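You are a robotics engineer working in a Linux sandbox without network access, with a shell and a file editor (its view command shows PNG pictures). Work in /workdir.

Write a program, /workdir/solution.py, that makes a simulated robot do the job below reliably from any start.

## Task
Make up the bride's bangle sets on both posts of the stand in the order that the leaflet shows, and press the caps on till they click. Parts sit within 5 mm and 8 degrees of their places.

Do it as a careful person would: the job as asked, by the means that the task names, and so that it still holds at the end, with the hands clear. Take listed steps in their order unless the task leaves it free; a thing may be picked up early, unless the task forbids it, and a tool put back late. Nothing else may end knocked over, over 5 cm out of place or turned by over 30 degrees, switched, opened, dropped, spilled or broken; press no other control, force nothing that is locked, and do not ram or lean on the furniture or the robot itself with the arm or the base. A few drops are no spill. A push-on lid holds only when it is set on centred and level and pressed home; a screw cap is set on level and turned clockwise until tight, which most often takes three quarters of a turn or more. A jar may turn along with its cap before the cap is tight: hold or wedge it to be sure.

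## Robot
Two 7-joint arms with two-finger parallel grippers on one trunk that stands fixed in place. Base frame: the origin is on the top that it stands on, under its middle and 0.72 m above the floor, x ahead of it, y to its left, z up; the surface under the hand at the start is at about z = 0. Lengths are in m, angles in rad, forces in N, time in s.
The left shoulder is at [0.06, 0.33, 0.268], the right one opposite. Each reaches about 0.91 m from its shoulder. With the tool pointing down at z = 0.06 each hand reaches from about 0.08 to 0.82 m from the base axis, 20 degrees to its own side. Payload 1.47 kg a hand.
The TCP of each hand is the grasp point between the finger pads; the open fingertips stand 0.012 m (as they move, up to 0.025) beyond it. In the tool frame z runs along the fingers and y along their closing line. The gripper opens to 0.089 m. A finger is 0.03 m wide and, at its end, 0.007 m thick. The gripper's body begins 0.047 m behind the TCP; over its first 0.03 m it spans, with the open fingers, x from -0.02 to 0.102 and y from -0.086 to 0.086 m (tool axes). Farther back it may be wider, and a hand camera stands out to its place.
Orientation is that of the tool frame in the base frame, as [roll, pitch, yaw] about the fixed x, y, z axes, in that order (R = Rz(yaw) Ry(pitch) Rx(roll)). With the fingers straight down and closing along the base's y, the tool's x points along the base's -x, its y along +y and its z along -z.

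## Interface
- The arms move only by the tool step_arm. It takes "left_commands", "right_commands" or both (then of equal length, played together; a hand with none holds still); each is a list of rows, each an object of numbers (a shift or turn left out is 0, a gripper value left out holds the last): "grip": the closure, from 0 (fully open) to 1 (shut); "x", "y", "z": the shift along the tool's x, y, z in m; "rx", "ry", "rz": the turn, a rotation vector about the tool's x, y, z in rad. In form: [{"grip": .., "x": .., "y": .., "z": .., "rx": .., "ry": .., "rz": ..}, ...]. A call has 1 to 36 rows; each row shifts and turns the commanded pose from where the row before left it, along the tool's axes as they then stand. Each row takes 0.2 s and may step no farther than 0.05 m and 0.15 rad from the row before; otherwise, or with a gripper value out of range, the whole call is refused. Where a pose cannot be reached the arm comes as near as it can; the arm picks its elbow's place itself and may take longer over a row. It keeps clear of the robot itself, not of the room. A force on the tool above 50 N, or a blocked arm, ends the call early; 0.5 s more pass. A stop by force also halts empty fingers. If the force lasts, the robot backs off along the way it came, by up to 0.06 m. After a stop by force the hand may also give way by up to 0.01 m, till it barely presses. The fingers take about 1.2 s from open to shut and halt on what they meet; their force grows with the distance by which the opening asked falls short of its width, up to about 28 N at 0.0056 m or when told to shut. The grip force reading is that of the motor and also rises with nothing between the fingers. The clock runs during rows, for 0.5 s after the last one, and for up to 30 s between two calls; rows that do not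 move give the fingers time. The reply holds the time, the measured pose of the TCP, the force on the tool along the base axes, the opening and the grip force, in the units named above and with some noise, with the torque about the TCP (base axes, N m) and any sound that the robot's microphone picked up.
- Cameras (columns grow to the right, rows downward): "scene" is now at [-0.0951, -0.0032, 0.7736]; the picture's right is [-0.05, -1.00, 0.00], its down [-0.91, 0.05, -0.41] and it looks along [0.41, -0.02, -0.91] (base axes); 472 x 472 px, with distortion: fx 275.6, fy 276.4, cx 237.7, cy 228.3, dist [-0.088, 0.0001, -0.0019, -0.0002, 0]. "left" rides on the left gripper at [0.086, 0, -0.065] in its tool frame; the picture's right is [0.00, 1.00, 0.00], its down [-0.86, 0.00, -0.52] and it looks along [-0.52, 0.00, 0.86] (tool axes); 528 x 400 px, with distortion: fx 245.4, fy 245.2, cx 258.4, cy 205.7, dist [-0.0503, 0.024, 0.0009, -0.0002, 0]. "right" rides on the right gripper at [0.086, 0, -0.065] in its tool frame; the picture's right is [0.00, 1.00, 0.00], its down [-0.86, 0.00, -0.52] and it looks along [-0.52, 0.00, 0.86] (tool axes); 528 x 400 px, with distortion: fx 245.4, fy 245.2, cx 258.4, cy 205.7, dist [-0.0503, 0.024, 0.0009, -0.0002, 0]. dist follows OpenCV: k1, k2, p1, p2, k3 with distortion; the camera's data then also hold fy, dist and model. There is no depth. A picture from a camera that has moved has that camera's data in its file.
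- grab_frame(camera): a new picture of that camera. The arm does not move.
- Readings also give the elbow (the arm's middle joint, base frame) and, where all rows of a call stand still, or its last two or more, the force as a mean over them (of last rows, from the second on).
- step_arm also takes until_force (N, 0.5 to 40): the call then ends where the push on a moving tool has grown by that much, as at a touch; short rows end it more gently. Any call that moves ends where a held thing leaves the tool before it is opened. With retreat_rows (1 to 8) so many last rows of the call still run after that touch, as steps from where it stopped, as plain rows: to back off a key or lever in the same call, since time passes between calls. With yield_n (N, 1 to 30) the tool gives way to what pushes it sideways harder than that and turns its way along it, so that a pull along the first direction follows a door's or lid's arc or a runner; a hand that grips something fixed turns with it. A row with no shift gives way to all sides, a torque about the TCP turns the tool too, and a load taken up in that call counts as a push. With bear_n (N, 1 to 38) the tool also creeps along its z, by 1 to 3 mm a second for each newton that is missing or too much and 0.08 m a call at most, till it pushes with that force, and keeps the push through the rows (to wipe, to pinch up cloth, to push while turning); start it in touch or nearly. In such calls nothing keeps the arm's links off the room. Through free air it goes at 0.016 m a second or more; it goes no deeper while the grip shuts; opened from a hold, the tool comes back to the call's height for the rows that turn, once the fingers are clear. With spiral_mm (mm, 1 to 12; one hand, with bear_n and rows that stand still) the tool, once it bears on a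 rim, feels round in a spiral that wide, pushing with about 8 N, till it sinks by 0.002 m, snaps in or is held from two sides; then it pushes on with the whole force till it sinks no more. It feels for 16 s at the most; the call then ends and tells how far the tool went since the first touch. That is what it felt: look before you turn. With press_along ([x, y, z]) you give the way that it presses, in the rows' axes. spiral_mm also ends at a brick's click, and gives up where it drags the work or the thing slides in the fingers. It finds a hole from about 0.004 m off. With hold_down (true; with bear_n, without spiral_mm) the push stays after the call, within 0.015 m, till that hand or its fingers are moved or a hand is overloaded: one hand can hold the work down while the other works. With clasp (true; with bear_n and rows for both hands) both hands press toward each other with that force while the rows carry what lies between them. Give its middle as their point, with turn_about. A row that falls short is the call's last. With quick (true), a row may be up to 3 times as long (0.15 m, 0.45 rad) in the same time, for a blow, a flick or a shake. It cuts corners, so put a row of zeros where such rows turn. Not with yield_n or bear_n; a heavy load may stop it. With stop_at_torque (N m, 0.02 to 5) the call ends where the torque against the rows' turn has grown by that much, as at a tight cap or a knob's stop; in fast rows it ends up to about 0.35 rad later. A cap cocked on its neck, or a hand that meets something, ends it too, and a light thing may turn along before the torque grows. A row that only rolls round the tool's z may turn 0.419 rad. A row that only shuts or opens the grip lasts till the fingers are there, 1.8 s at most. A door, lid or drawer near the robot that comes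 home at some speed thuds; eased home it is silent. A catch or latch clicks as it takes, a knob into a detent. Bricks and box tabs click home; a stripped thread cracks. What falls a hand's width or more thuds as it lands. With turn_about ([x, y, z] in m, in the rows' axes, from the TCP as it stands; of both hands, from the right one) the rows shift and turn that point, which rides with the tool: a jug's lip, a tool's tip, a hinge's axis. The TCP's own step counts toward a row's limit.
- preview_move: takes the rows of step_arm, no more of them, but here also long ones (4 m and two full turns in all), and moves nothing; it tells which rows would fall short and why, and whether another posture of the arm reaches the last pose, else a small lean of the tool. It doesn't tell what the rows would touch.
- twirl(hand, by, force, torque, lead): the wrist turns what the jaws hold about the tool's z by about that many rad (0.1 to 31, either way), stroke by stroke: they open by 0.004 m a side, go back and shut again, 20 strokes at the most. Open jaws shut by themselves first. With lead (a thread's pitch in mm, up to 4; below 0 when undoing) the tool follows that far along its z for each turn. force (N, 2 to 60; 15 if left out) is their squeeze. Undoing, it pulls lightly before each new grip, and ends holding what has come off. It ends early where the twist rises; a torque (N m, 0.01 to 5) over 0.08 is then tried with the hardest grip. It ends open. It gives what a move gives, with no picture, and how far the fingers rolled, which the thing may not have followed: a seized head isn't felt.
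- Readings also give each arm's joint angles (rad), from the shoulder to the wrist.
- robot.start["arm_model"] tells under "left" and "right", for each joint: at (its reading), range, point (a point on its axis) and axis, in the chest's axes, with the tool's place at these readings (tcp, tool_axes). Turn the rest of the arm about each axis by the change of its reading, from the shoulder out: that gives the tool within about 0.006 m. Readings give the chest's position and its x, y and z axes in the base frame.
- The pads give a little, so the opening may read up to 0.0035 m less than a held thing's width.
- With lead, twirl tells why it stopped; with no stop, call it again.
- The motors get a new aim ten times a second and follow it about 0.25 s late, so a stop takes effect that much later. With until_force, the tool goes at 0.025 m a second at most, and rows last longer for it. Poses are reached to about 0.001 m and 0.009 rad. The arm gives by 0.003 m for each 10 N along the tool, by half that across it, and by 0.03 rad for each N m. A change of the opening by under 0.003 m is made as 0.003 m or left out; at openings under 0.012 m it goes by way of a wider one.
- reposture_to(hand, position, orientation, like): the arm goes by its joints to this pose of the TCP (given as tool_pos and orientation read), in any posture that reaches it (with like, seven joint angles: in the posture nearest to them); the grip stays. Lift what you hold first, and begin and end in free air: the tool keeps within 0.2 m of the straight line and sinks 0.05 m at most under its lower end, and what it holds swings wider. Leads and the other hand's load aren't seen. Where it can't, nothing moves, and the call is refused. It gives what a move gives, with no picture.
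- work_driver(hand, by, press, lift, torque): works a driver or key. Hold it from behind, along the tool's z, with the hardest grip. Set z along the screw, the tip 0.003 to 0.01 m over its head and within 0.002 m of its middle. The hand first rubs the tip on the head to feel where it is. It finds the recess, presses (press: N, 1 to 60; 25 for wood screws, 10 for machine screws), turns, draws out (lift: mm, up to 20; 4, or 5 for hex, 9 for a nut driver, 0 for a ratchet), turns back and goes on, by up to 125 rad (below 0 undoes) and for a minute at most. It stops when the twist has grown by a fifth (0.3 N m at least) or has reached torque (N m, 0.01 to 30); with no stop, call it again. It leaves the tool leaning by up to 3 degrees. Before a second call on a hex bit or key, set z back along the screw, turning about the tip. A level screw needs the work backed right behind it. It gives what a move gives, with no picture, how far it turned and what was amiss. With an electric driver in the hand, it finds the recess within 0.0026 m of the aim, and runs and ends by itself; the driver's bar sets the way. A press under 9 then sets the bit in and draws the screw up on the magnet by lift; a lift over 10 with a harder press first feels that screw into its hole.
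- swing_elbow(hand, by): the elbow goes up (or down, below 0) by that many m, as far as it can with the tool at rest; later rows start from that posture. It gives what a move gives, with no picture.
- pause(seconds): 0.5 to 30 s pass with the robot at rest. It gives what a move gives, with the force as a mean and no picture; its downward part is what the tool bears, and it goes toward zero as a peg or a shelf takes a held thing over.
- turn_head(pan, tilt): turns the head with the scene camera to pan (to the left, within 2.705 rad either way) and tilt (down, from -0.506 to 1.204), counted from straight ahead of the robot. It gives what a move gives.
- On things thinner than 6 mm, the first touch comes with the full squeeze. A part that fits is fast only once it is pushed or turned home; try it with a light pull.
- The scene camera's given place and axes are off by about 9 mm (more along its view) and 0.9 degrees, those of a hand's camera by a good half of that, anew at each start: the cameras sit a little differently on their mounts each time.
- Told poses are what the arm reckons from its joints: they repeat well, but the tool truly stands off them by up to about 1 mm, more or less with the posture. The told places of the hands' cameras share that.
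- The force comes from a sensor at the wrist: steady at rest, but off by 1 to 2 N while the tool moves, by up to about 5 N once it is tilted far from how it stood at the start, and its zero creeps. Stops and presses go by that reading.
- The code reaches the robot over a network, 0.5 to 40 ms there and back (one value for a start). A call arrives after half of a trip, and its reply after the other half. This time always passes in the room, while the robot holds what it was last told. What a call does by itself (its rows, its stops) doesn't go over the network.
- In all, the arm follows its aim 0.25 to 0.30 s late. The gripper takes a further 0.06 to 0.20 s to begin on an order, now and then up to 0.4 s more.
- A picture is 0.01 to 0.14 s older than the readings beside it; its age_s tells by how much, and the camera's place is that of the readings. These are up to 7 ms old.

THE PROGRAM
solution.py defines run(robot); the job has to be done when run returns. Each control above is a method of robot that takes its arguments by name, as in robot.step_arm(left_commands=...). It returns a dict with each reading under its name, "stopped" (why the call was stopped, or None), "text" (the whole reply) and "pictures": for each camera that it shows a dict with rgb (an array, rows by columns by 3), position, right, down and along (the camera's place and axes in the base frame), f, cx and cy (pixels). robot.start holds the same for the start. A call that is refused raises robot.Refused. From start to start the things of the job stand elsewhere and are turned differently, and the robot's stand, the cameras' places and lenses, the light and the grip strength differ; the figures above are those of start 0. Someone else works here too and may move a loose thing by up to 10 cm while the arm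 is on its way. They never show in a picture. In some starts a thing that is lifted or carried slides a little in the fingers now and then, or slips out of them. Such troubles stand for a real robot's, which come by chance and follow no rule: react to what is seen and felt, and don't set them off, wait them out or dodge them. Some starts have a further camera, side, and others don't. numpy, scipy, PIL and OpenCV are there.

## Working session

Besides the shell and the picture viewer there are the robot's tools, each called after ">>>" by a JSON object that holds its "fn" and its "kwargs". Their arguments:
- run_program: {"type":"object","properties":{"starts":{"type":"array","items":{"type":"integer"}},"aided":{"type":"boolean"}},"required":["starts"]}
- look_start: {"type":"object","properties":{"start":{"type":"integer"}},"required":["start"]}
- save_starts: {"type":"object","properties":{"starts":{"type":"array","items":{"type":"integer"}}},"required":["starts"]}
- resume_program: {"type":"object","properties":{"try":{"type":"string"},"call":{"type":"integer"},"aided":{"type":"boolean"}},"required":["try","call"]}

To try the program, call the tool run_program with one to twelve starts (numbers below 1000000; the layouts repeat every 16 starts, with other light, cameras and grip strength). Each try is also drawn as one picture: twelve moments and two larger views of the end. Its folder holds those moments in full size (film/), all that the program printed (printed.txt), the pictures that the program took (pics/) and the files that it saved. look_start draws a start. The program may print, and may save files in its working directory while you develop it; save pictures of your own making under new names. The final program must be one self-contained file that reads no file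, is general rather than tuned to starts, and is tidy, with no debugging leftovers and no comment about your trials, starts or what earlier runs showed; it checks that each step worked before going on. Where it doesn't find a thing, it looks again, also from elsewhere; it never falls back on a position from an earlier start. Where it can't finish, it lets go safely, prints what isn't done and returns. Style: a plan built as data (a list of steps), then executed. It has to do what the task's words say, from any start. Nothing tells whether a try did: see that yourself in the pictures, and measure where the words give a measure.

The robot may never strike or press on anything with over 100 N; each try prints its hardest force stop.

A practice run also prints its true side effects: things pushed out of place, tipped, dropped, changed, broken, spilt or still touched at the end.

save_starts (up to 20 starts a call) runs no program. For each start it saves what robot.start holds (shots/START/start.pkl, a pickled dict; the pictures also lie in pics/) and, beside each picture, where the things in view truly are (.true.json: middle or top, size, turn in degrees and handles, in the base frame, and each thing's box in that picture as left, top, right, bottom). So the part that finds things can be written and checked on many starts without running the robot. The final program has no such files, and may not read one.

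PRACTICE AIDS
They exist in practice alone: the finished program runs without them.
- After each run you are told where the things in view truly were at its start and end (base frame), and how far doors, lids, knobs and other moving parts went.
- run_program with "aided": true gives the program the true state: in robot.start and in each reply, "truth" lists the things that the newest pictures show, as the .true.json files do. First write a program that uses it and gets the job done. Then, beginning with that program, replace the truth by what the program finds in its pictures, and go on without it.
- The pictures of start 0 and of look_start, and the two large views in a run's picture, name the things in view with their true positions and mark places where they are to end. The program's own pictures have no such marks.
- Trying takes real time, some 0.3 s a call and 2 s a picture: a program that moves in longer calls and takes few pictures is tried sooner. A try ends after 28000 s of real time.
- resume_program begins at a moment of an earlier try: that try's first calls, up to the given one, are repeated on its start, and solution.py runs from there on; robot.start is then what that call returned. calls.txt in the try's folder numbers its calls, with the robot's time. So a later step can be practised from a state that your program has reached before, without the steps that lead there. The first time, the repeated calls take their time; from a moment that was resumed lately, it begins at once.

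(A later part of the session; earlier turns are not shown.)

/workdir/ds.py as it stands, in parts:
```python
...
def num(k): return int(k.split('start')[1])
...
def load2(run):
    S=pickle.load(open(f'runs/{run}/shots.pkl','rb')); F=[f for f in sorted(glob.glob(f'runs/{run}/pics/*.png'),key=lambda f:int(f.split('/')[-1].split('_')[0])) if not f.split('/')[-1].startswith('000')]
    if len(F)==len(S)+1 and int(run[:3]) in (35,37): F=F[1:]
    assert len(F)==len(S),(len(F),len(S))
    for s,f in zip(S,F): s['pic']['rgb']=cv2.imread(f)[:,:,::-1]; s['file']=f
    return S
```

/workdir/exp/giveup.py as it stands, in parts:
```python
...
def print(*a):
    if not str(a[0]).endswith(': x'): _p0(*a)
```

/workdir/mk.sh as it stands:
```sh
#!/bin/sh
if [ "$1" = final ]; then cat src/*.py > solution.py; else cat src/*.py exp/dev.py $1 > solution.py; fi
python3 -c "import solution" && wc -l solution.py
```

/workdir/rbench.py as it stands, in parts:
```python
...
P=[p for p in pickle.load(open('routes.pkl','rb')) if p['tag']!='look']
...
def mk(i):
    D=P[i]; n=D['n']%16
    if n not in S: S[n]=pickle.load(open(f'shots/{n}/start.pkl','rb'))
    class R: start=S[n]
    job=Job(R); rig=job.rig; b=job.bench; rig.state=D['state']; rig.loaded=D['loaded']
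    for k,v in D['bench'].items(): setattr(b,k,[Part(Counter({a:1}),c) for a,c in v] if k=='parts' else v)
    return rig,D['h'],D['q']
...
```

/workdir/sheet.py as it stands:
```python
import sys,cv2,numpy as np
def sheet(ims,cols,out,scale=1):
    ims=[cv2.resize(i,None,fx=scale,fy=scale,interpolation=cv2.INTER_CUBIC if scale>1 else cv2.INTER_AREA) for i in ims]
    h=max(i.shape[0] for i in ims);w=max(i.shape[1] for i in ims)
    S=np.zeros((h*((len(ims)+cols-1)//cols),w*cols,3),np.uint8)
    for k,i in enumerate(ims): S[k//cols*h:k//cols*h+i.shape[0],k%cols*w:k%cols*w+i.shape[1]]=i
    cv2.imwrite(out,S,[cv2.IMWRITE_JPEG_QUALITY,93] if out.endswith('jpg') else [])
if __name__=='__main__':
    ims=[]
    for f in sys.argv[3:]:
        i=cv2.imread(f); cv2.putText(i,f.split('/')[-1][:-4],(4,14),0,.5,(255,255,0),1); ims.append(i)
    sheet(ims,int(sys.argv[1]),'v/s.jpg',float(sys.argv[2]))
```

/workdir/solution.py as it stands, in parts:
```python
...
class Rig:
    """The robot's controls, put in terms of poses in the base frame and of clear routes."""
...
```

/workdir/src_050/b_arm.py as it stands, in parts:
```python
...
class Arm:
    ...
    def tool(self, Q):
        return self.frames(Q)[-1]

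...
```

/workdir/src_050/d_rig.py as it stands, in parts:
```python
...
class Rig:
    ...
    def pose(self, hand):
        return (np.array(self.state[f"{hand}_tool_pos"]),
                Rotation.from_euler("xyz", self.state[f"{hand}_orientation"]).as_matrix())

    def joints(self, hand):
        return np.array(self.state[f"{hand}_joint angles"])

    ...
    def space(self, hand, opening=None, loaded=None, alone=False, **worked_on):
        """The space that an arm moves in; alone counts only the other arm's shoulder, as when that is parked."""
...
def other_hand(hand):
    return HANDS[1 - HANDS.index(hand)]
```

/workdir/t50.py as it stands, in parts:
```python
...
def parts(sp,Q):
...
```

>>> {"fn": "run_program", "kwargs": {"starts": [80010,80011,80012,80013,80014,80015,81611,82402,83207,84009,84806,85600]}}

```text
start 80010: the program ran to its end; ended at 461 s after 343 calls; force stops 0; side effects: none; picture: runs/050_start80010/film.png
truly, at the start (base frame, m): kara bangle middle [0.05, 0.134, 0.008], turned 80.0 degrees; kara bangle middle [0.178, -0.12, 0.008], turned -30.0 degrees; lac bangle middle [0.292, -0.132, 0.006], turned -115.0 degrees; lac bangle middle [0.322, 0.351, 0.006], turned -62.0 degrees; lac bangle middle [0.27, -0.36, 0.006], turned 117.0 degrees; lac bangle middle [0.443, 0.49, 0.006], turned 50.0 degrees; pearl bangle middle [0.415, -0.11, 0.006], turned 128.0 degrees; pearl bangle middle [0.388, 0.235, 0.006], turned 46.0 degrees; lac bangle middle [0.402, -0.01, 0.006], turned 166.0 degrees; lac bangle middle [0.078, 0.497, 0.006], turned -112.0 degrees; kara bangle middle [0.393, 0.096, 0.008], turned 137.0 degrees; kara bangle middle [0.296, -0.229, 0.008], turned -70.0 degrees; post cap middle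 [0.152, 0.06, 0.013], turned 102.0 degrees; post cap middle [0.056, -0.203, 0.013], turned 44.0 degrees; bridal bangle stand middle [0.275, 0.085, 0.057], turned -90.0 degrees; candle middle [0.385, 0.645, 0.039], turned -180.0 degrees
truly, at the end (base frame, m): kara bangle middle [0.275, 0.143, 0.028], turned -144.0 degrees; kara bangle middle [0.275, 0.028, 0.092], turned 44.0 degrees; lac bangle middle [0.275, 0.027, 0.078], turned -101.0 degrees; lac bangle middle [0.275, 0.142, 0.042], turned -107.0 degrees; lac bangle middle [0.275, 0.028, 0.054], turned 178.0 degrees; lac bangle middle [0.275, 0.143, 0.054], turned -25.0 degrees; pearl bangle middle [0.275, 0.027, 0.066], turned 143.0 degrees; pearl bangle middle [0.275, 0.143, 0.066], turned 30.0 degrees; lac bangle middle [0.275, 0.027, 0.042], turned -178.0 degrees; lac bangle middle [0.275, 0.143, 0.078], turned 174.0 degrees; kara bangle middle [0.275, 0.027, 0.028], turned 163.0 degrees; kara bangle middle [0.274, 0.143, 0.092], turned -55.0 degrees; post cap middle [0.275, 0.027, 0.116], turned 58.0 degrees; post cap middle [0.275, 0.143, 0.116], turned 44.0 degrees; bridal bangle stand middle [0.275, 0.085, 0.057], turned -90.0 degrees; candle middle [0.385, 0.645, 0.039], turned -180.0 degrees
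The leaflet shows, from the bottom up: gold, red, green, pearl, red, gold
Both bangle sets are made up.

start 80011: the program ran to its end; ended at 482 s after 362 calls; force stops 0; side effects: none; picture: runs/050_start80011/film.png
truly, at the start (base frame, m): kara bangle middle [0.076, 0.159, 0.008], turned 95.0 degrees; kara bangle middle [0.55, -0.195, 0.008], turned 126.0 degrees; lac bangle middle [0.164, -0.033, 0.006], turned 27.0 degrees; lac bangle middle [0.424, 0.482, 0.006], turned -176.0 degrees; lac bangle middle [0.233, -0.352, 0.006], turned 31.0 degrees; lac bangle middle [0.204, 0.267, 0.006], turned 141.0 degrees; pearl bangle middle [0.018, -0.105, 0.006], turned -30.0 degrees; pearl bangle middle [0.392, 0.091, 0.006], turned -115.0 degrees; lac bangle middle [0.321, -0.212, 0.006], turned -85.0 degrees; kara bangle middle [0.397, 0.381, 0.008], turned -23.0 degrees; kara bangle middle [0.172, 0.085, 0.008], turned -102.0 degrees; post cap middle [0.411, 0.215, 0.013], turned 86.0 degrees; post cap middle [0.309, -0.088, 0.013], turned -82.0 degrees; candle middle [0.445, 0.645, 0.039], turned -180.0 degrees; candle middle [0.385, 0.645, 0.039], turned -180.0 degrees; bridal bangle stand middle [0.275, 0.085, 0.057], turned -90.0 degrees
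truly, at the end (base frame, m): kara bangle middle [0.275, 0.143, 0.028], turned 157.0 degrees; kara bangle middle [0.275, 0.026, 0.092], turned -159.0 degrees; lac bangle middle [0.274, 0.027, 0.042], turned 29.0 degrees; lac bangle middle [0.275, 0.026, 0.078], turned 124.0 degrees; lac bangle middle [0.276, 0.143, 0.054], turned 31.0 degrees; lac bangle middle [0.276, 0.028, 0.054], turned 157.0 degrees; pearl bangle middle [0.275, 0.143, 0.066], turned -165.0 degrees; pearl bangle middle [0.274, 0.027, 0.066], turned -130.0 degrees; lac bangle middle [0.275, 0.143, 0.042], turned -69.0 degrees; lac bangle middle [0.275, 0.144, 0.078], turned -46.0 degrees; kara bangle middle [0.275, 0.143, 0.092], turned -53.0 degrees; kara bangle middle [0.276, 0.027, 0.028], turned -62.0 degrees; post cap middle [0.275, 0.143, 0.116], turned 40.0 degrees; post cap middle [0.275, 0.027, 0.116], turned -82.0 degrees; bridal bangle stand middle [0.275, 0.085, 0.057], turned -90.0 degrees; leaflet middle [0.616, 0.131, 0.133], turned -93.0 degrees
The leaflet shows, from the bottom up: gold, red, green, pearl, red, gold
thread bangle 3 onto the left post: no clear route for the left arm
Both bangle sets are made up.

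start 80012: the program ran to its end; ended at 439 s after 340 calls; force stops 0; side effects: none; picture: runs/050_start80012/film.png
truly, at the start (base frame, m): kara bangle middle [0.018, 0.196, 0.008], turned 144.0 degrees; kara bangle middle [0.252, -0.282, 0.008], turned -158.0 degrees; lac bangle middle [0.385, -0.274, 0.006], turned -156.0 degrees; lac bangle middle [0.401, -0.127, 0.006], turned 146.0 degrees; lac bangle middle [0.427, -0.395, 0.006], turned 174.0 degrees; lac bangle middle [0.367, 0.24, 0.006], turned 142.0 degrees; pearl bangle middle [0.192, -0.531, 0.006], turned -6.0 degrees; pearl bangle middle [0.11, 0.003, 0.006], turned 31.0 degrees; lac bangle middle [0.161, 0.093, 0.006], turned 89.0 degrees; kara bangle middle [0.254, 0.162, 0.008], turned -91.0 degrees; kara bangle middle [0.223, -0.393, 0.008], turned -108.0 degrees; post cap middle [0.395, 0.144, 0.013], turned 12.0 degrees; post cap middle [0.405, -0.532, 0.013], turned 3.0 degrees; leaflet middle [0.6, -0.122, 0.133], turned -90.0 degrees; bridal bangle stand middle [0.275, -0.115, 0.057], turned -90.0 degrees; candle middle [0.445, 0.445, 0.039], turned 180.0 degrees
truly, at the end (base frame, m): kara bangle middle [0.276, -0.057, 0.092], turned -142.0 degrees; kara bangle middle [0.275, -0.173, 0.028], turned -130.0 degrees; lac bangle middle [0.276, -0.174, 0.078], turned -96.0 degrees; lac bangle middle [0.276, -0.174, 0.042], turned 145.0 degrees; lac bangle middle [0.275, -0.174, 0.054], turned -156.0 degrees; lac bangle middle [0.275, -0.057, 0.054], turned 126.0 degrees; pearl bangle middle [0.275, -0.057, 0.066], turned 69.0 degrees; pearl bangle middle [0.274, -0.174, 0.066], turned 32.0 degrees; lac bangle middle [0.276, -0.057, 0.078], turned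 -74.0 degrees; lac bangle middle [0.275, -0.058, 0.042], turned 62.0 degrees; kara bangle middle [0.275, -0.058, 0.028], turned -116.0 degrees; kara bangle middle [0.275, -0.174, 0.092], turned -64.0 degrees; post cap middle [0.275, -0.173, 0.116], turned 27.0 degrees; post cap middle [0.275, -0.057, 0.116], turned 79.0 degrees; bridal bangle stand middle [0.275, -0.115, 0.057], turned -90.0 degrees; leaflet middle [0.6, -0.122, 0.133], turned -90.0 degrees
The leaflet shows, from the bottom up: gold, red, green, pearl, red, gold
Both bangle sets are made up.

start 80013: the program ran to its end; ended at 450 s after 341 calls; force stops 0; side effects: none; picture: runs/050_start80013/film.png
truly, at the start (base frame, m): kara bangle middle [0.12, -0.07, 0.008], turned -62.0 degrees; kara bangle middle [0.242, -0.262, 0.008], turned 124.0 degrees; lac bangle middle [0.444, -0.163, 0.006], turned -20.0 degrees; lac bangle middle [0.438, 0.256, 0.006], turned -107.0 degrees; lac bangle middle [0.456, -0.271, 0.006], turned -41.0 degrees; lac bangle middle [0.25, 0.155, 0.006], turned 53.0 degrees; pearl bangle middle [0.25, -0.419, 0.006], turned 6.0 degrees; pearl bangle middle [0.137, 0.154, 0.006], turned -161.0 degrees; lac bangle middle [0.133, -0.437, 0.006], turned -60.0 degrees; lac bangle middle [0.317, 0.294, 0.006], turned -75.0 degrees; kara bangle middle [0.202, 0.325, 0.008], turned 145.0 degrees; kara bangle middle [0.404, -0.04, 0.008], turned -150.0 degrees; post cap middle [0.121, 0.035, 0.013], turned -127.0 degrees; post cap middle [0.535, -0.379, 0.013], turned 17.0 degrees; bridal bangle stand middle [0.275, -0.015, 0.057], turned -90.0 degrees; leaflet middle [0.626, 0.021, 0.133], turned -89.0 degrees
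truly, at the end (base frame, m): kara bangle middle [0.275, 0.043, 0.028], turned -28.0 degrees; kara bangle middle [0.275, -0.073, 0.092], turned 139.0 degrees; lac bangle middle [0.275, -0.073, 0.042], turned -4.0 degrees; lac bangle middle [0.275, -0.073, 0.078], turned -107.0 degrees; lac bangle middle [0.275, 0.044, 0.054], turned 2.0 degrees; lac bangle middle [0.275, -0.074, 0.054], turned 7.0 degrees; pearl bangle middle [0.275, 0.042, 0.066], turned 35.0 degrees; pearl bangle middle [0.274, -0.072, 0.066], turned -177.0 degrees; lac bangle middle [0.275, 0.043, 0.078], turned 14.0 degrees; lac bangle middle [0.276, 0.043, 0.042], turned -90.0 degrees; kara bangle middle [0.274, 0.043, 0.092], turned 176.0 degrees; kara bangle middle [0.275, -0.074, 0.028], turned -149.0 degrees; post cap middle [0.275, -0.073, 0.116], turned -126.0 degrees; post cap middle [0.275, 0.043, 0.116], turned 47.0 degrees; bridal bangle stand middle [0.275, -0.015, 0.057], turned -90.0 degrees; leaflet middle [0.626, 0.021, 0.133], turned -89.0 degrees
The leaflet shows, from the bottom up: gold, red, green, pearl, red, gold
Both bangle sets are made up.

start 80014: the program ran to its end; ended at 447 s after 342 calls; force stops 0; side effects: none; picture: runs/050_start80014/film.png
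truly, at the start (base frame, m): kara bangle middle [0.094, 0.499, 0.008], turned -178.0 degrees; kara bangle middle [0.231, -0.283, 0.008], turned -28.0 degrees; lac bangle middle [0.471, -0.182, 0.006], turned -161.0 degrees; lac bangle middle [0.148, 0.203, 0.006], turned 111.0 degrees; lac bangle middle [0.425, -0.303, 0.006], turned 173.0 degrees; lac bangle middle [0.388, 0.364, 0.006], turned -175.0 degrees; pearl bangle middle [0.131, 0.114, 0.006], turned 179.0 degrees; pearl bangle middle [0.184, 0.345, 0.006], turned -170.0 degrees; lac bangle middle [0.418, -0.017, 0.006], turned 139.0 degrees; lac bangle middle [0.226, 0.44, 0.006], turned -94.0 degrees; kara bangle middle [0.402, 0.182, 0.008], turned -111.0 degrees; kara bangle middle [0.12, -0.105, 0.008], turned -84.0 degrees; post cap middle [0.1, 0.005, 0.013], turned -29.0 degrees; post cap middle [0.217, -0.144, 0.013], turned 62.0 degrees; candle middle [0.445, 0.645, 0.039], turned -180.0 degrees; bridal bangle stand middle [0.275, 0.085, 0.057], turned -90.0 degrees
truly, at the end (base frame, m): kara bangle middle [0.275, 0.144, 0.092], turned 122.0 degrees; kara bangle middle [0.275, 0.028, 0.092], turned -42.0 degrees; lac bangle middle [0.274, 0.028, 0.078], turned -85.0 degrees; lac bangle middle [0.275, 0.143, 0.042], turned 155.0 degrees; lac bangle middle [0.275, 0.144, 0.054], turned -127.0 degrees; lac bangle middle [0.275, 0.028, 0.054], turned 96.0 degrees; pearl bangle middle [0.275, 0.027, 0.066], turned -137.0 degrees; pearl bangle middle [0.274, 0.143, 0.066], turned -125.0 degrees; lac bangle middle [0.274, 0.026, 0.042], turned 166.0 degrees; lac bangle middle [0.275, 0.143, 0.078], turned -169.0 degrees; kara bangle middle [0.275, 0.027, 0.028], turned -99.0 degrees; kara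 bangle middle [0.275, 0.143, 0.028], turned -52.0 degrees; post cap middle [0.275, 0.027, 0.116], turned -15.0 degrees; post cap middle [0.275, 0.143, 0.116], turned 63.0 degrees; bridal bangle stand middle [0.275, 0.085, 0.057], turned -90.0 degrees; leaflet middle [0.614, 0.1, 0.133], turned -85.0 degrees
The leaflet shows, from the bottom up: gold, red, green, pearl, red, gold
Both bangle sets are made up.

start 80015: the program ran to its end; ended at 433 s after 331 calls; force stops 0; side effects: none; picture: runs/050_start80015/film.png
truly, at the start (base frame, m): kara bangle middle [0.281, -0.28, 0.008], turned 143.0 degrees; kara bangle middle [0.232, -0.756, 0.008], turned -108.0 degrees; lac bangle middle [0.388, -0.552, 0.006], turned -172.0 degrees; lac bangle middle [0.319, -0.159, 0.006], turned -141.0 degrees; lac bangle middle [0.373, -0.441, 0.006], turned -67.0 degrees; lac bangle middle [0.055, -0.105, 0.006], turned 135.0 degrees; pearl bangle middle [0.352, -0.674, 0.006], turned 160.0 degrees; pearl bangle middle [0.219, -0.136, 0.006], turned -87.0 degrees; lac bangle middle [0.122, -0.828, 0.006], turned -92.0 degrees; lac bangle middle [0.232, 0.005, 0.006], turned -74.0 degrees; kara bangle middle [0.04, -0.441, 0.008], turned 80.0 degrees; kara bangle middle [0.417, -0.844, 0.008], turned -161.0 degrees; post cap middle [0.067, -0.214, 0.013], turned 116.0 degrees; post cap middle [0.1, -0.612, 0.013], turned -8.0 degrees; candle middle [0.395, 0.095, 0.039], turned 180.0 degrees; candle middle [0.335, 0.095, 0.039], turned 180.0 degrees
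truly, at the end (base frame, m): kara bangle middle [0.226, -0.408, 0.028], turned 80.0 degrees; kara bangle middle [0.225, -0.523, 0.092], turned -33.0 degrees; lac bangle middle [0.226, -0.524, 0.042], turned -111.0 degrees; lac bangle middle [0.224, -0.408, 0.042], turned -170.0 degrees; lac bangle middle [0.225, -0.523, 0.054], turned -67.0 degrees; lac bangle middle [0.225, -0.408, 0.054], turned 150.0 degrees; pearl bangle middle [0.224, -0.524, 0.066], turned 175.0 degrees; pearl bangle middle [0.224, -0.407, 0.066], turned -147.0 degrees; lac bangle middle [0.225, -0.524, 0.078], turned -31.0 degrees; lac bangle middle [0.225, -0.408, 0.078], turned -44.0 degrees; kara bangle middle [0.225, -0.524, 0.028], turned 123.0 degrees; kara bangle middle [0.225, -0.407, 0.092], turned -72.0 degrees; post cap middle [0.225, -0.407, 0.116], turned 25.0 degrees; post cap middle [0.225, -0.523, 0.116], turned -8.0 degrees; bridal bangle stand middle [0.225, -0.465, 0.057], turned -90.0 degrees; leaflet middle [0.56, -0.399, 0.133], turned -95.0 degrees
The leaflet shows, from the bottom up: gold, red, green, pearl, red, gold
Both bangle sets are made up.

start 81611: the program ran to its end; ended at 500 s after 363 calls; force stops 0; side effects: none; picture: runs/050_start81611/film.png
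truly, at the start (base frame, m): kara bangle middle [0.076, 0.159, 0.008], turned 95.0 degrees; kara bangle middle [0.55, -0.195, 0.008], turned 126.0 degrees; lac bangle middle [0.164, -0.033, 0.006], turned 27.0 degrees; lac bangle middle [0.424, 0.482, 0.006], turned -176.0 degrees; lac bangle middle [0.233, -0.352, 0.006], turned 31.0 degrees; lac bangle middle [0.204, 0.267, 0.006], turned 141.0 degrees; pearl bangle middle [0.018, -0.105, 0.006], turned -30.0 degrees; pearl bangle middle [0.392, 0.091, 0.006], turned -115.0 degrees; lac bangle middle [0.321, -0.212, 0.006], turned -85.0 degrees; lac bangle middle [0.126, 0.513, 0.006], turned 29.0 degrees; kara bangle middle [0.397, 0.381, 0.008], turned -23.0 degrees; kara bangle middle [0.172, 0.085, 0.008], turned -102.0 degrees; post cap middle [0.411, 0.215, 0.013], turned 86.0 degrees; post cap middle [0.309, -0.088, 0.013], turned -82.0 degrees; candle middle [0.385, 0.645, 0.039], turned -180.0 degrees; bridal bangle stand middle [0.275, 0.085, 0.057], turned -90.0 degrees
truly, at the end (base frame, m): kara bangle middle [0.274, 0.143, 0.028], turned 126.0 degrees; kara bangle middle [0.276, 0.027, 0.092], turned -159.0 degrees; lac bangle middle [0.276, 0.028, 0.042], turned 60.0 degrees; lac bangle middle [0.275, 0.028, 0.078], turned 124.0 degrees; lac bangle middle [0.276, 0.143, 0.054], turned 30.0 degrees; lac bangle middle [0.276, 0.027, 0.054], turned 157.0 degrees; pearl bangle middle [0.275, 0.143, 0.066], turned -164.0 degrees; pearl bangle middle [0.275, 0.027, 0.066], turned -100.0 degrees; lac bangle middle [0.274, 0.142, 0.042], turned -24.0 degrees; lac bangle middle [0.276, 0.144, 0.078], turned -1.0 degrees; kara bangle middle [0.275, 0.144, 0.092], turned -53.0 degrees; kara bangle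 middle [0.275, 0.027, 0.028], turned -153.0 degrees; post cap middle [0.275, 0.143, 0.116], turned 70.0 degrees; post cap middle [0.275, 0.027, 0.116], turned -23.0 degrees; bridal bangle stand middle [0.275, 0.085, 0.057], turned -90.0 degrees; leaflet middle [0.616, 0.131, 0.133], turned -93.0 degrees
The leaflet shows, from the bottom up: gold, red, green, pearl, red, gold
thread bangle 3 onto the left post: no clear route for the left arm
Both bangle sets are made up.

start 82402: the program ran to its end; ended at 451 s after 337 calls; force stops 0; side effects: none; picture: runs/050_start82402/film.png
truly, at the start (base frame, m): kara bangle middle [0.247, 0.255, 0.008], turned -152.0 degrees; kara bangle middle [0.405, -0.007, 0.008], turned -113.0 degrees; lac bangle middle [0.341, -0.373, 0.006], turned 68.0 degrees; lac bangle middle [0.137, -0.002, 0.006], turned 118.0 degrees; lac bangle middle [0.097, -0.431, 0.006], turned 67.0 degrees; lac bangle middle [0.239, 0.405, 0.006], turned 133.0 degrees; pearl bangle middle [0.14, -0.129, 0.006], turned 131.0 degrees; pearl bangle middle [0.429, 0.102, 0.006], turned 28.0 degrees; lac bangle middle [0.211, -0.324, 0.006], turned -64.0 degrees; lac bangle middle [0.049, 0.108, 0.006], turned -99.0 degrees; kara bangle middle [0.428, 0.206, 0.008], turned -156.0 degrees; kara bangle middle [0.331, -0.27, 0.008], turned 162.0 degrees; post cap middle [0.287, 0.151, 0.013], turned 170.0 degrees; post cap middle [0.414, -0.169, 0.013], turned 152.0 degrees; bridal bangle stand middle [0.275, -0.015, 0.057], turned -90.0 degrees; leaflet middle [0.612, -0.01, 0.133], turned -91.0 degrees
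truly, at the end (base frame, m): kara bangle middle [0.275, 0.043, 0.028], turned -163.0 degrees; kara bangle middle [0.274, -0.074, 0.028], turned -115.0 degrees; lac bangle middle [0.274, 0.043, 0.078], turned 143.0 degrees; lac bangle middle [0.274, -0.074, 0.042], turned 136.0 degrees; lac bangle middle [0.275, -0.072, 0.054], turned 99.0 degrees; lac bangle middle [0.275, 0.041, 0.054], turned 103.0 degrees; pearl bangle middle [0.275, -0.074, 0.066], turned 117.0 degrees; pearl bangle middle [0.274, 0.043, 0.066], turned 14.0 degrees; lac bangle middle [0.274, -0.073, 0.078], turned -109.0 degrees; lac bangle middle [0.275, 0.043, 0.042], turned 35.0 degrees; kara bangle middle [0.275, 0.043, 0.092], turned 159.0 degrees; kara bangle middle [0.275, -0.074, 0.092], turned -153.0 degrees; post cap middle [0.275, 0.043, 0.116], turned 113.0 degrees; post cap middle [0.275, -0.073, 0.116], turned -164.0 degrees; bridal bangle stand middle [0.275, -0.015, 0.057], turned -90.0 degrees; leaflet middle [0.612, -0.01, 0.133], turned -91.0 degrees
The leaflet shows, from the bottom up: gold, red, green, pearl, red, gold
Both bangle sets are made up.

start 83207: the program ran to its end; ended at 406 s after 312 calls; force stops 0; side effects: none; picture: runs/050_start83207/film.png
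truly, at the start (base frame, m): kara bangle middle [0.13, -0.632, 0.008], turned -48.0 degrees; kara bangle middle [0.265, -0.862, 0.008], turned -53.0 degrees; lac bangle middle [0.213, -0.983, 0.006], turned -49.0 degrees; lac bangle middle [0.206, -0.278, 0.006], turned -48.0 degrees; lac bangle middle [0.436, -0.84, 0.006], turned 55.0 degrees; lac bangle middle [0.275, -0.391, 0.006], turned 108.0 degrees; pearl bangle middle [0.41, -0.658, 0.006], turned -48.0 degrees; pearl bangle middle [0.447, -0.337, 0.006], turned -3.0 degrees; lac bangle middle [0.485, -0.991, 0.006], turned 134.0 degrees; lac bangle middle [0.318, -0.142, 0.006], turned 175.0 degrees; kara bangle middle [0.386, -0.486, 0.008], turned -168.0 degrees; kara bangle middle [0.043, -0.951, 0.008], turned -160.0 degrees; post cap middle [0.499, -0.246, 0.013], turned -50.0 degrees; post cap middle [0.135, -0.806, 0.013], turned 172.0 degrees; candle middle [0.445, 0.005, 0.039], turned -180.0 degrees; candle middle [0.445, -0.055, 0.039], turned -180.0 degrees
truly, at the end (base frame, m): kara bangle middle [0.275, -0.673, 0.028], turned 10.0 degrees; kara bangle middle [0.275, -0.673, 0.092], turned -9.0 degrees; lac bangle middle [0.275, -0.673, 0.042], turned -20.0 degrees; lac bangle middle [0.276, -0.558, 0.042], turned -122.0 degrees; lac bangle middle [0.275, -0.673, 0.054], turned 40.0 degrees; lac bangle middle [0.275, -0.557, 0.054], turned 48.0 degrees; pearl bangle middle [0.274, -0.673, 0.066], turned -34.0 degrees; pearl bangle middle [0.275, -0.557, 0.066], turned -77.0 degrees; lac bangle middle [0.274, -0.674, 0.078], turned -121.0 degrees; lac bangle middle [0.276, -0.557, 0.078], turned 175.0 degrees; kara bangle middle [0.275, -0.556, 0.028], turned 160.0 degrees; kara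 bangle middle [0.276, -0.557, 0.092], turned -115.0 degrees; post cap middle [0.275, -0.557, 0.116], turned -110.0 degrees; post cap middle [0.275, -0.673, 0.116], turned -144.0 degrees; bridal bangle stand middle [0.275, -0.615, 0.057], turned -90.0 degrees; candle middle [0.445, 0.005, 0.039], turned -180.0 degrees
The leaflet shows, from the bottom up: gold, red, green, pearl, red, gold
Both bangle sets are made up.

start 84009: the program ran to its end; ended at 418 s after 316 calls; force stops 0; side effects: none; picture: runs/050_start84009/film.png
truly, at the start (base frame, m): kara bangle middle [0.229, -0.317, 0.008], turned -50.0 degrees; kara bangle middle [0.171, -0.577, 0.008], turned 97.0 degrees; lac bangle middle [0.109, -0.846, 0.006], turned 32.0 degrees; lac bangle middle [0.34, -0.113, 0.006], turned 24.0 degrees; lac bangle middle [0.251, -0.678, 0.006], turned 168.0 degrees; lac bangle middle [0.106, -0.225, 0.006], turned 48.0 degrees; pearl bangle middle [0.06, -0.629, 0.006], turned 133.0 degrees; pearl bangle middle [0.355, -0.212, 0.006], turned 159.0 degrees; lac bangle middle [0.264, -0.956, 0.006], turned 166.0 degrees; lac bangle middle [0.141, -0.07, 0.006], turned 96.0 degrees; kara bangle middle [0.385, -0.402, 0.008], turned -80.0 degrees; kara bangle middle [0.409, -0.644, 0.008], turned -56.0 degrees; post cap middle [0.155, -0.457, 0.013], turned -42.0 degrees; post cap middle [0.341, -0.773, 0.013], turned 101.0 degrees; candle middle [0.445, 0.045, 0.039], turned 180.0 degrees; candle middle [0.385, 0.045, 0.039], turned 180.0 degrees
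truly, at the end (base frame, m): kara bangle middle [0.276, -0.458, 0.092], turned -80.0 degrees; kara bangle middle [0.275, -0.572, 0.028], turned -172.0 degrees; lac bangle middle [0.274, -0.574, 0.042], turned 63.0 degrees; lac bangle middle [0.275, -0.458, 0.042], turned -49.0 degrees; lac bangle middle [0.276, -0.574, 0.054], turned -165.0 degrees; lac bangle middle [0.275, -0.457, 0.054], turned 2.0 degrees; pearl bangle middle [0.274, -0.574, 0.066], turned -167.0 degrees; pearl bangle middle [0.275, -0.458, 0.066], turned 83.0 degrees; lac bangle middle [0.275, -0.573, 0.078], turned -179.0 degrees; lac bangle middle [0.274, -0.458, 0.078], turned 82.0 degrees; kara bangle middle [0.274, -0.457, 0.028], turned -107.0 degrees; kara bangle middle [0.276, -0.574, 0.092], turned -57.0 degrees; post cap middle [0.275, -0.573, 0.116], turned 168.0 degrees; post cap middle [0.275, -0.457, 0.116], turned 176.0 degrees; bridal bangle stand middle [0.275, -0.515, 0.057], turned -90.0 degrees; leaflet middle [0.613, -0.578, 0.133], turned -93.0 degrees
The leaflet shows, from the bottom up: gold, red, green, pearl, red, gold
Both bangle sets are made up.

start 84806: the program ran to its end; ended at 463 s after 348 calls; force stops 0; side effects: none; picture: runs/050_start84806/film.png
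truly, at the start (base frame, m): kara bangle middle [0.235, 0.268, 0.008], turned 20.0 degrees; kara bangle middle [0.243, -0.301, 0.008], turned -14.0 degrees; lac bangle middle [0.428, -0.396, 0.006], turned -5.0 degrees; lac bangle middle [0.236, 0.172, 0.006], turned 68.0 degrees; lac bangle middle [0.344, -0.549, 0.006], turned -98.0 degrees; lac bangle middle [0.37, 0.212, 0.006], turned 156.0 degrees; pearl bangle middle [0.28, -0.398, 0.006], turned 48.0 degrees; pearl bangle middle [0.454, 0.092, 0.006], turned 93.0 degrees; lac bangle middle [0.272, 0.057, 0.006], turned 51.0 degrees; kara bangle middle [0.127, 0.084, 0.008], turned 41.0 degrees; kara bangle middle [0.144, -0.138, 0.008], turned 57.0 degrees; post cap middle [0.418, -0.183, 0.013], turned 115.0 degrees; post cap middle [0.445, -0.282, 0.013], turned 64.0 degrees; bridal bangle stand middle [0.275, -0.115, 0.057], turned -90.0 degrees; leaflet middle [0.62, -0.148, 0.133], turned -90.0 degrees; candle middle [0.385, 0.445, 0.039], turned 180.0 degrees
truly, at the end (base frame, m): kara bangle middle [0.275, -0.057, 0.092], turned 35.0 degrees; kara bangle middle [0.275, -0.173, 0.028], turned 42.0 degrees; lac bangle middle [0.275, -0.175, 0.078], turned 10.0 degrees; lac bangle middle [0.276, -0.057, 0.042], turned 37.0 degrees; lac bangle middle [0.276, -0.173, 0.054], turned -23.0 degrees; lac bangle middle [0.276, -0.057, 0.054], turned 141.0 degrees; pearl bangle middle [0.274, -0.174, 0.066], turned 79.0 degrees; pearl bangle middle [0.276, -0.057, 0.066], turned 108.0 degrees; lac bangle middle [0.275, -0.057, 0.078], turned 141.0 degrees; lac bangle middle [0.276, -0.173, 0.042], turned -10.0 degrees; kara bangle middle [0.275, -0.174, 0.092], turned -33.0 degrees; kara bangle middle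 [0.276, -0.057, 0.028], turned 31.0 degrees; post cap middle [0.275, -0.173, 0.116], turned 100.0 degrees; post cap middle [0.275, -0.057, 0.116], turned 138.0 degrees; bridal bangle stand middle [0.275, -0.115, 0.057], turned -90.0 degrees; leaflet middle [0.62, -0.148, 0.133], turned -90.0 degrees
The leaflet shows, from the bottom up: gold, red, green, pearl, red, gold
Both bangle sets are made up.

start 85600: the program ran to its end; ended at 474 s after 350 calls; force stops 0; side effects: none; picture: runs/050_start85600/film.png
truly, at the start (base frame, m): kara bangle middle [0.043, 0.159, 0.008], turned 144.0 degrees; kara bangle middle [0.267, -0.313, 0.008], turned 85.0 degrees; lac bangle middle [0.539, -0.297, 0.006], turned 116.0 degrees; lac bangle middle [0.351, 0.21, 0.006], turned -177.0 degrees; lac bangle middle [0.427, -0.279, 0.006], turned -123.0 degrees; lac bangle middle [0.413, 0.089, 0.006], turned 87.0 degrees; pearl bangle middle [0.17, -0.204, 0.006], turned 115.0 degrees; pearl bangle middle [0.17, 0.173, 0.006], turned 134.0 degrees; lac bangle middle [0.339, 0.428, 0.006], turned 96.0 degrees; kara bangle middle [0.335, 0.313, 0.008], turned -166.0 degrees; kara bangle middle [0.397, -0.139, 0.008], turned 31.0 degrees; post cap middle [0.146, 0.017, 0.013], turned 140.0 degrees; post cap middle [0.374, -0.029, 0.013], turned 0.0 degrees; candle middle [0.445, 0.545, 0.039], turned -180.0 degrees; candle middle [0.385, 0.545, 0.039], turned -180.0 degrees; leaflet middle [0.58, 0.001, 0.133], turned -96.0 degrees
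truly, at the end (base frame, m): kara bangle middle [0.276, 0.043, 0.028], turned -23.0 degrees; kara bangle middle [0.275, -0.073, 0.092], turned 99.0 degrees; lac bangle middle [0.276, -0.073, 0.078], turned -153.0 degrees; lac bangle middle [0.276, -0.074, 0.042], turned 169.0 degrees; lac bangle middle [0.276, 0.043, 0.054], turned -2.0 degrees; lac bangle middle [0.274, -0.074, 0.054], turned 88.0 degrees; pearl bangle middle [0.274, -0.073, 0.066], turned 85.0 degrees; pearl bangle middle [0.275, 0.043, 0.066], turned 179.0 degrees; lac bangle middle [0.275, 0.042, 0.078], turned 167.0 degrees; lac bangle middle [0.274, 0.044, 0.042], turned 97.0 degrees; kara bangle middle [0.275, 0.042, 0.092], turned 150.0 degrees; kara bangle middle [0.275, -0.072, 0.028], turned 87.0 degrees; post cap middle [0.275, 0.043, 0.116], turned 110.0 degrees; post cap middle [0.275, -0.073, 0.116], turned 44.0 degrees; bridal bangle stand middle [0.275, -0.015, 0.057], turned -90.0 degrees; leaflet middle [0.58, 0.001, 0.133], turned -96.0 degrees
The leaflet shows, from the bottom up: gold, red, green, pearl, red, gold
Both bangle sets are made up.
```

```bash
cd /workdir && python3 - <<'E'
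from ds import *
ims=[]
for d in sorted(glob.glob('runs/050_start*'),key=num):
    F=sorted(glob.glob(d+'/pics/*.png'),key=lambda f:int(f.split('/')[-1].split('_')[0]))
    for f,s in ((F[-4],'R'),(F[-1],'L')):
        im=cv2.imread(f)[100:320,165:355].copy(); cv2.putText(im,f'{num(d)} {s}',(4,16),0,.55,(0,0,0),2); ims.append(im)
sheet(ims,8,'v/s050.jpg')
E
```

```text
(no output)
```

View /workdir/v/s050.jpg

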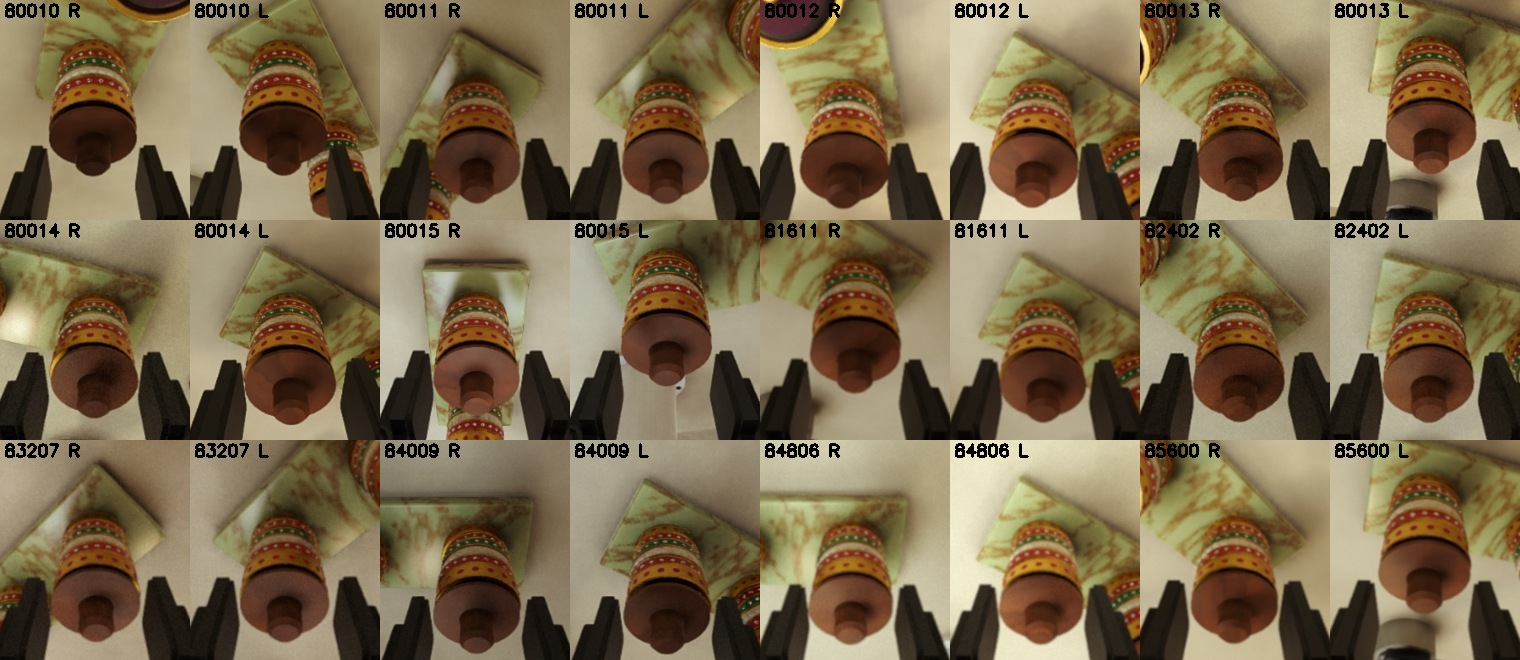

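>>> {"fn": "run_program", "kwargs": {"starts": [74411]}}

```text
start 74411: the program ran to its end; ended at 507 s after 359 calls; force stops 0; side effects: none; picture: runs/051_start74411/film.png
truly, at the start (base frame, m): kara bangle middle [0.076, 0.159, 0.008], turned 95.0 degrees; kara bangle middle [0.55, -0.195, 0.008], turned 126.0 degrees; lac bangle middle [0.164, -0.033, 0.006], turned 27.0 degrees; lac bangle middle [0.425, 0.482, 0.006], turned -176.0 degrees; lac bangle middle [0.233, -0.352, 0.006], turned 31.0 degrees; lac bangle middle [0.204, 0.267, 0.006], turned 141.0 degrees; pearl bangle middle [0.018, -0.105, 0.006], turned -30.0 degrees; pearl bangle middle [0.392, 0.091, 0.006], turned -115.0 degrees; lac bangle middle [0.321, -0.212, 0.006], turned -85.0 degrees; kara bangle middle [0.397, 0.381, 0.008], turned -23.0 degrees; kara bangle middle [0.172, 0.085, 0.008], turned -103.0 degrees; post cap middle [0.411, 0.215, 0.013], turned 86.0 degrees; post cap middle [0.309, -0.088, 0.013], turned -82.0 degrees; leaflet middle [0.616, 0.131, 0.133], turned -93.0 degrees; bridal bangle stand middle [0.275, 0.085, 0.057], turned -90.0 degrees; candle middle [0.385, 0.645, 0.039], turned 180.0 degrees
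truly, at the end (base frame, m): kara bangle middle [0.275, 0.144, 0.028], turned 156.0 degrees; kara bangle middle [0.275, 0.027, 0.092], turned -159.0 degrees; lac bangle middle [0.275, 0.028, 0.042], turned 44.0 degrees; lac bangle middle [0.275, 0.028, 0.078], turned 124.0 degrees; lac bangle middle [0.275, 0.028, 0.054], turned 76.0 degrees; lac bangle middle [0.274, 0.143, 0.054], turned -130.0 degrees; pearl bangle middle [0.275, 0.143, 0.066], turned -164.0 degrees; pearl bangle middle [0.274, 0.027, 0.066], turned -70.0 degrees; lac bangle middle [0.274, 0.143, 0.042], turned -40.0 degrees; lac bangle middle [0.275, 0.143, 0.078], turned -46.0 degrees; kara bangle middle [0.275, 0.143, 0.092], turned -54.0 degrees; kara bangle middle [0.276, 0.027, 0.028], turned -152.0 degrees; post cap middle [0.275, 0.143, 0.116], turned 71.0 degrees; post cap middle [0.275, 0.027, 0.116], turned -23.0 degrees; bridal bangle stand middle [0.275, 0.085, 0.057], turned -90.0 degrees; leaflet middle [0.616, 0.131, 0.133], turned -93.0 degrees
The leaflet shows, from the bottom up: gold, red, green, pearl, red, gold
thread bangle 3 onto the right post: no clear route for the right arm
thread bangle 3 onto the left post: no clear route for the right arm
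thread bangle 3 onto the left post: no clear route for the right arm
thread bangle 3 onto the left post: no clear route for the right arm
thread bangle 3 onto the left post: no clear route for the right arm
thread bangle 3 onto the left post: no clear route for the right arm
thread bangle 3 onto the left post: no clear route for the right arm
thread bangle 3 onto the left post: no clear route for the right arm
thread bangle 3 onto the left post: no clear route for the right arm
thread bangle 3 onto the left post: no clear route for the right arm
Both bangle sets are made up.
```

```bash
cd /workdir && cat > exp/min.py <<'E'

import pickle as _pk,traceback as _tb
_reach=Rig.reach; _n=[0]
def _reach2(s,h,track):
    try: return _reach(s,h,track)
    except Trouble as t:
        _n[0]+=1
        _pk.dump(dict(h=h,q=track[0],track=track,who=[f.name for f in _tb.extract_stack()][-4:-1],state={k:v for k,v in s.state.items() if k not in('pictures','truth','text')},loaded=s.loaded,bench={k:([(p.kind,p.foot) for p in v] if k=='parts' else v) for k,v in vars(s.bench).items()}),open('noroute%02d.pkl'%_n[0],'wb'))
        raise
Rig.reach=_reach2
E
cat src/*.py exp/min.py > solution.py
```

```text
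(no output)
```

>>> {"fn": "run_program", "kwargs": {"starts": [74411]}}

```text
start 74411: the program ran to its end; ended at 458 s after 351 calls; force stops 0; side effects: none; picture: runs/052_start74411/film.png
truly, at the start (base frame, m): kara bangle middle [0.076, 0.159, 0.008], turned 95.0 degrees; kara bangle middle [0.55, -0.195, 0.008], turned 126.0 degrees; lac bangle middle [0.164, -0.033, 0.006], turned 27.0 degrees; lac bangle middle [0.425, 0.482, 0.006], turned -176.0 degrees; lac bangle middle [0.233, -0.352, 0.006], turned 31.0 degrees; lac bangle middle [0.204, 0.267, 0.006], turned 141.0 degrees; pearl bangle middle [0.018, -0.105, 0.006], turned -30.0 degrees; pearl bangle middle [0.392, 0.091, 0.006], turned -115.0 degrees; lac bangle middle [0.321, -0.212, 0.006], turned -85.0 degrees; kara bangle middle [0.397, 0.381, 0.008], turned -23.0 degrees; kara bangle middle [0.172, 0.085, 0.008], turned -103.0 degrees; post cap middle [0.411, 0.215, 0.013], turned 86.0 degrees; post cap middle [0.309, -0.088, 0.013], turned -82.0 degrees; leaflet middle [0.616, 0.131, 0.133], turned -93.0 degrees; bridal bangle stand middle [0.275, 0.085, 0.057], turned -90.0 degrees; candle middle [0.385, 0.645, 0.039], turned 180.0 degrees
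truly, at the end (base frame, m): kara bangle middle [0.275, 0.143, 0.028], turned 126.0 degrees; kara bangle middle [0.275, 0.027, 0.092], turned -159.0 degrees; lac bangle middle [0.275, 0.028, 0.042], turned 59.0 degrees; lac bangle middle [0.275, 0.027, 0.078], turned 124.0 degrees; lac bangle middle [0.275, 0.144, 0.054], turned 106.0 degrees; lac bangle middle [0.274, 0.027, 0.054], turned 156.0 degrees; pearl bangle middle [0.275, 0.142, 0.066], turned 180.0 degrees; pearl bangle middle [0.275, 0.028, 0.066], turned -70.0 degrees; lac bangle middle [0.274, 0.143, 0.042], turned -41.0 degrees; lac bangle middle [0.274, 0.143, 0.078], turned 0.0 degrees; kara bangle middle [0.275, 0.143, 0.092], turned -54.0 degrees; kara bangle middle [0.275, 0.027, 0.028], turned -151.0 degrees; post cap middle [0.275, 0.143, 0.116], turned 71.0 degrees; post cap middle [0.275, 0.027, 0.116], turned -22.0 degrees; bridal bangle stand middle [0.275, 0.085, 0.057], turned -90.0 degrees; leaflet middle [0.616, 0.131, 0.133], turned -93.0 degrees
The leaflet shows, from the bottom up: gold, red, green, pearl, red, gold
Both bangle sets are made up.
```

```bash
cd /workdir && ./mk.sh final; cat > t52.py <<'E'
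from rbench import *
for i in range(len(P)):
    if '052' in P[i]['tag']:
        rig,h,q=mk(i); sp=rig.space(h); print(i,P[i]['who'][-1],rig.state['time_s'],h,q,rig.joints(other_hand(h)),sp.arm.tool(q[None])[0][0],rig.pose(other_hand(h))[0],{k:v.tolist() for k,v in parts(sp,np.array([rig.joints(h),q])).items() if v.min()<30})
E
python3 t52.py
```

```text
1725 solution.py
```

```bash
cd /workdir && sed -n 136,200p runs/051_start74411/calls.txt | awk '{printf "%s %s %s| ", $1,$2,substr($4,1,4)} END {print ""}'; cat > solution.py <<'E'
import pickle
def run(robot):
    s={k:v for k,v in robot.start.items() if k not in('pictures','truth','text')}
    pickle.dump(s,open('state.pkl','wb')); print(s['left_joint angles'],s['right_joint angles'],s['right_tool_pos'],s['left_tool_pos'])
E
```

```text
136 175.6 step| 137 176.9 step| 138 178.2 step| 139 179.3 repo| 140 180.1 step| 141 180.1 grab| 142 181.3 step| 143 184.0 repo| 144 185.2 step| 145 187.1 repo| 146 187.9 step| 147 187.9 grab| 148 189.4 step| 149 191.3 step| 150 192.9 step| 151 194.4 step| 152 197.1 repo| 153 198.6 step| 154 198.6 grab| 155 200.0 step| 156 200.9 step| 157 205.1 step| 158 206.2 step| 159 208.2 step| 160 209.9 repo| 161 210.7 step| 162 210.7 grab| 163 211.8 step| 164 213.6 step| 165 217.7 repo| 166 219.5 repo| 167 220.7 repo| 168 221.8 repo| 169 224.0 repo| 170 224.7 step| 171 224.7 grab| 172 226.2 step| 173 228.4 step| 174 229.9 step| 175 231.5 step| 176 264.2 repo| 177 265.4 repo| 178 266.1 step| 179 266.1 grab| 180 267.5 step| 181 268.5 step| 182 272.6 step| 183 274.0 step| 184 275.1 step| 185 281.5 repo| 186 283.7 repo| 187 285.0 repo| 188 286.1 repo| 189 286.9 step| 190 286.9 grab| 191 288.1 step| 192 290.0 repo| 193 290.8 step| 194 290.8 grab| 195 292.3 step| 196 294.5 step| 197 296.6 step| 198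 298.3 step| 199 300.0 repo| 200 300.7 step| 
```

>>> {"fn": "resume_program", "kwargs": {"try": "051_start74411", "call": 175}}

```text
start 74411: the program ran to its end; ended at 231 s after 0 calls; force stops 0; side effects: bridal bangleb is still touched; picture: runs/053_start74411/film.png
truly, at the start (base frame, m): kara bangle middle [0.076, 0.159, 0.008], turned 95.0 degrees; kara bangle middle [0.55, -0.195, 0.008], turned 126.0 degrees; lac bangle middle [0.164, -0.033, 0.006], turned 27.0 degrees; lac bangle middle [0.425, 0.482, 0.006], turned -176.0 degrees; lac bangle middle [0.233, -0.352, 0.006], turned 31.0 degrees; lac bangle middle [0.204, 0.267, 0.006], turned 141.0 degrees; pearl bangle middle [0.018, -0.105, 0.006], turned -30.0 degrees; pearl bangle middle [0.392, 0.091, 0.006], turned -115.0 degrees; lac bangle middle [0.321, -0.212, 0.006], turned -85.0 degrees; kara bangle middle [0.397, 0.381, 0.008], turned -23.0 degrees; kara bangle middle [0.172, 0.085, 0.008], turned -103.0 degrees; post cap middle [0.411, 0.215, 0.013], turned 86.0 degrees; post cap middle [0.309, -0.088, 0.013], turned -82.0 degrees; leaflet middle [0.616, 0.131, 0.133], turned -93.0 degrees; bridal bangle stand middle [0.275, 0.085, 0.057], turned -90.0 degrees; candle middle [0.385, 0.645, 0.039], turned 180.0 degrees
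truly, at the end (base frame, m): kara bangle middle [0.275, 0.143, 0.028], turned 156.0 degrees; lac bangle middle [0.425, 0.482, 0.006], turned -176.0 degrees; lac bangle middle [0.204, 0.266, 0.146], turned 141.0 degrees; pearl bangle middle [0.018, -0.105, 0.006], turned -30.0 degrees; pearl bangle middle [0.392, 0.091, 0.006], turned -115.0 degrees; lac bangle middle [0.274, 0.142, 0.042], turned -40.0 degrees; lac bangle middle [0.126, 0.513, 0.006], turned 29.0 degrees; kara bangle middle [0.397, 0.381, 0.008], turned -23.0 degrees; post cap middle [0.411, 0.215, 0.013], turned 86.0 degrees; bridal bangle stand middle [0.275, 0.085, 0.057], turned -90.0 degrees; candle ferrule middle [0.29, 0.64, 0.017], turned 180.0 degrees; leaflet middle [0.616, 0.131, 0.133], turned -93.0 degrees; candle middle [0.385, 0.645, 0.039], turned 180.0 degrees
[1.241, -0.398, 0.274, 1.977, 0.103, 1.552, -0.106] [0.761, 0.689, 0.796, 1.463, -0.504, 1.204, 1.623] [0.2037, 0.2664, 0.1638] [0.0502, -0.0301, 0.3804]
```

```bash
cd /workdir && ./mk.sh final; ls runs/053*/
```

```text
1725 solution.py
calls.txt
film
film.png
printed.txt
solution.py
state.pkl
```

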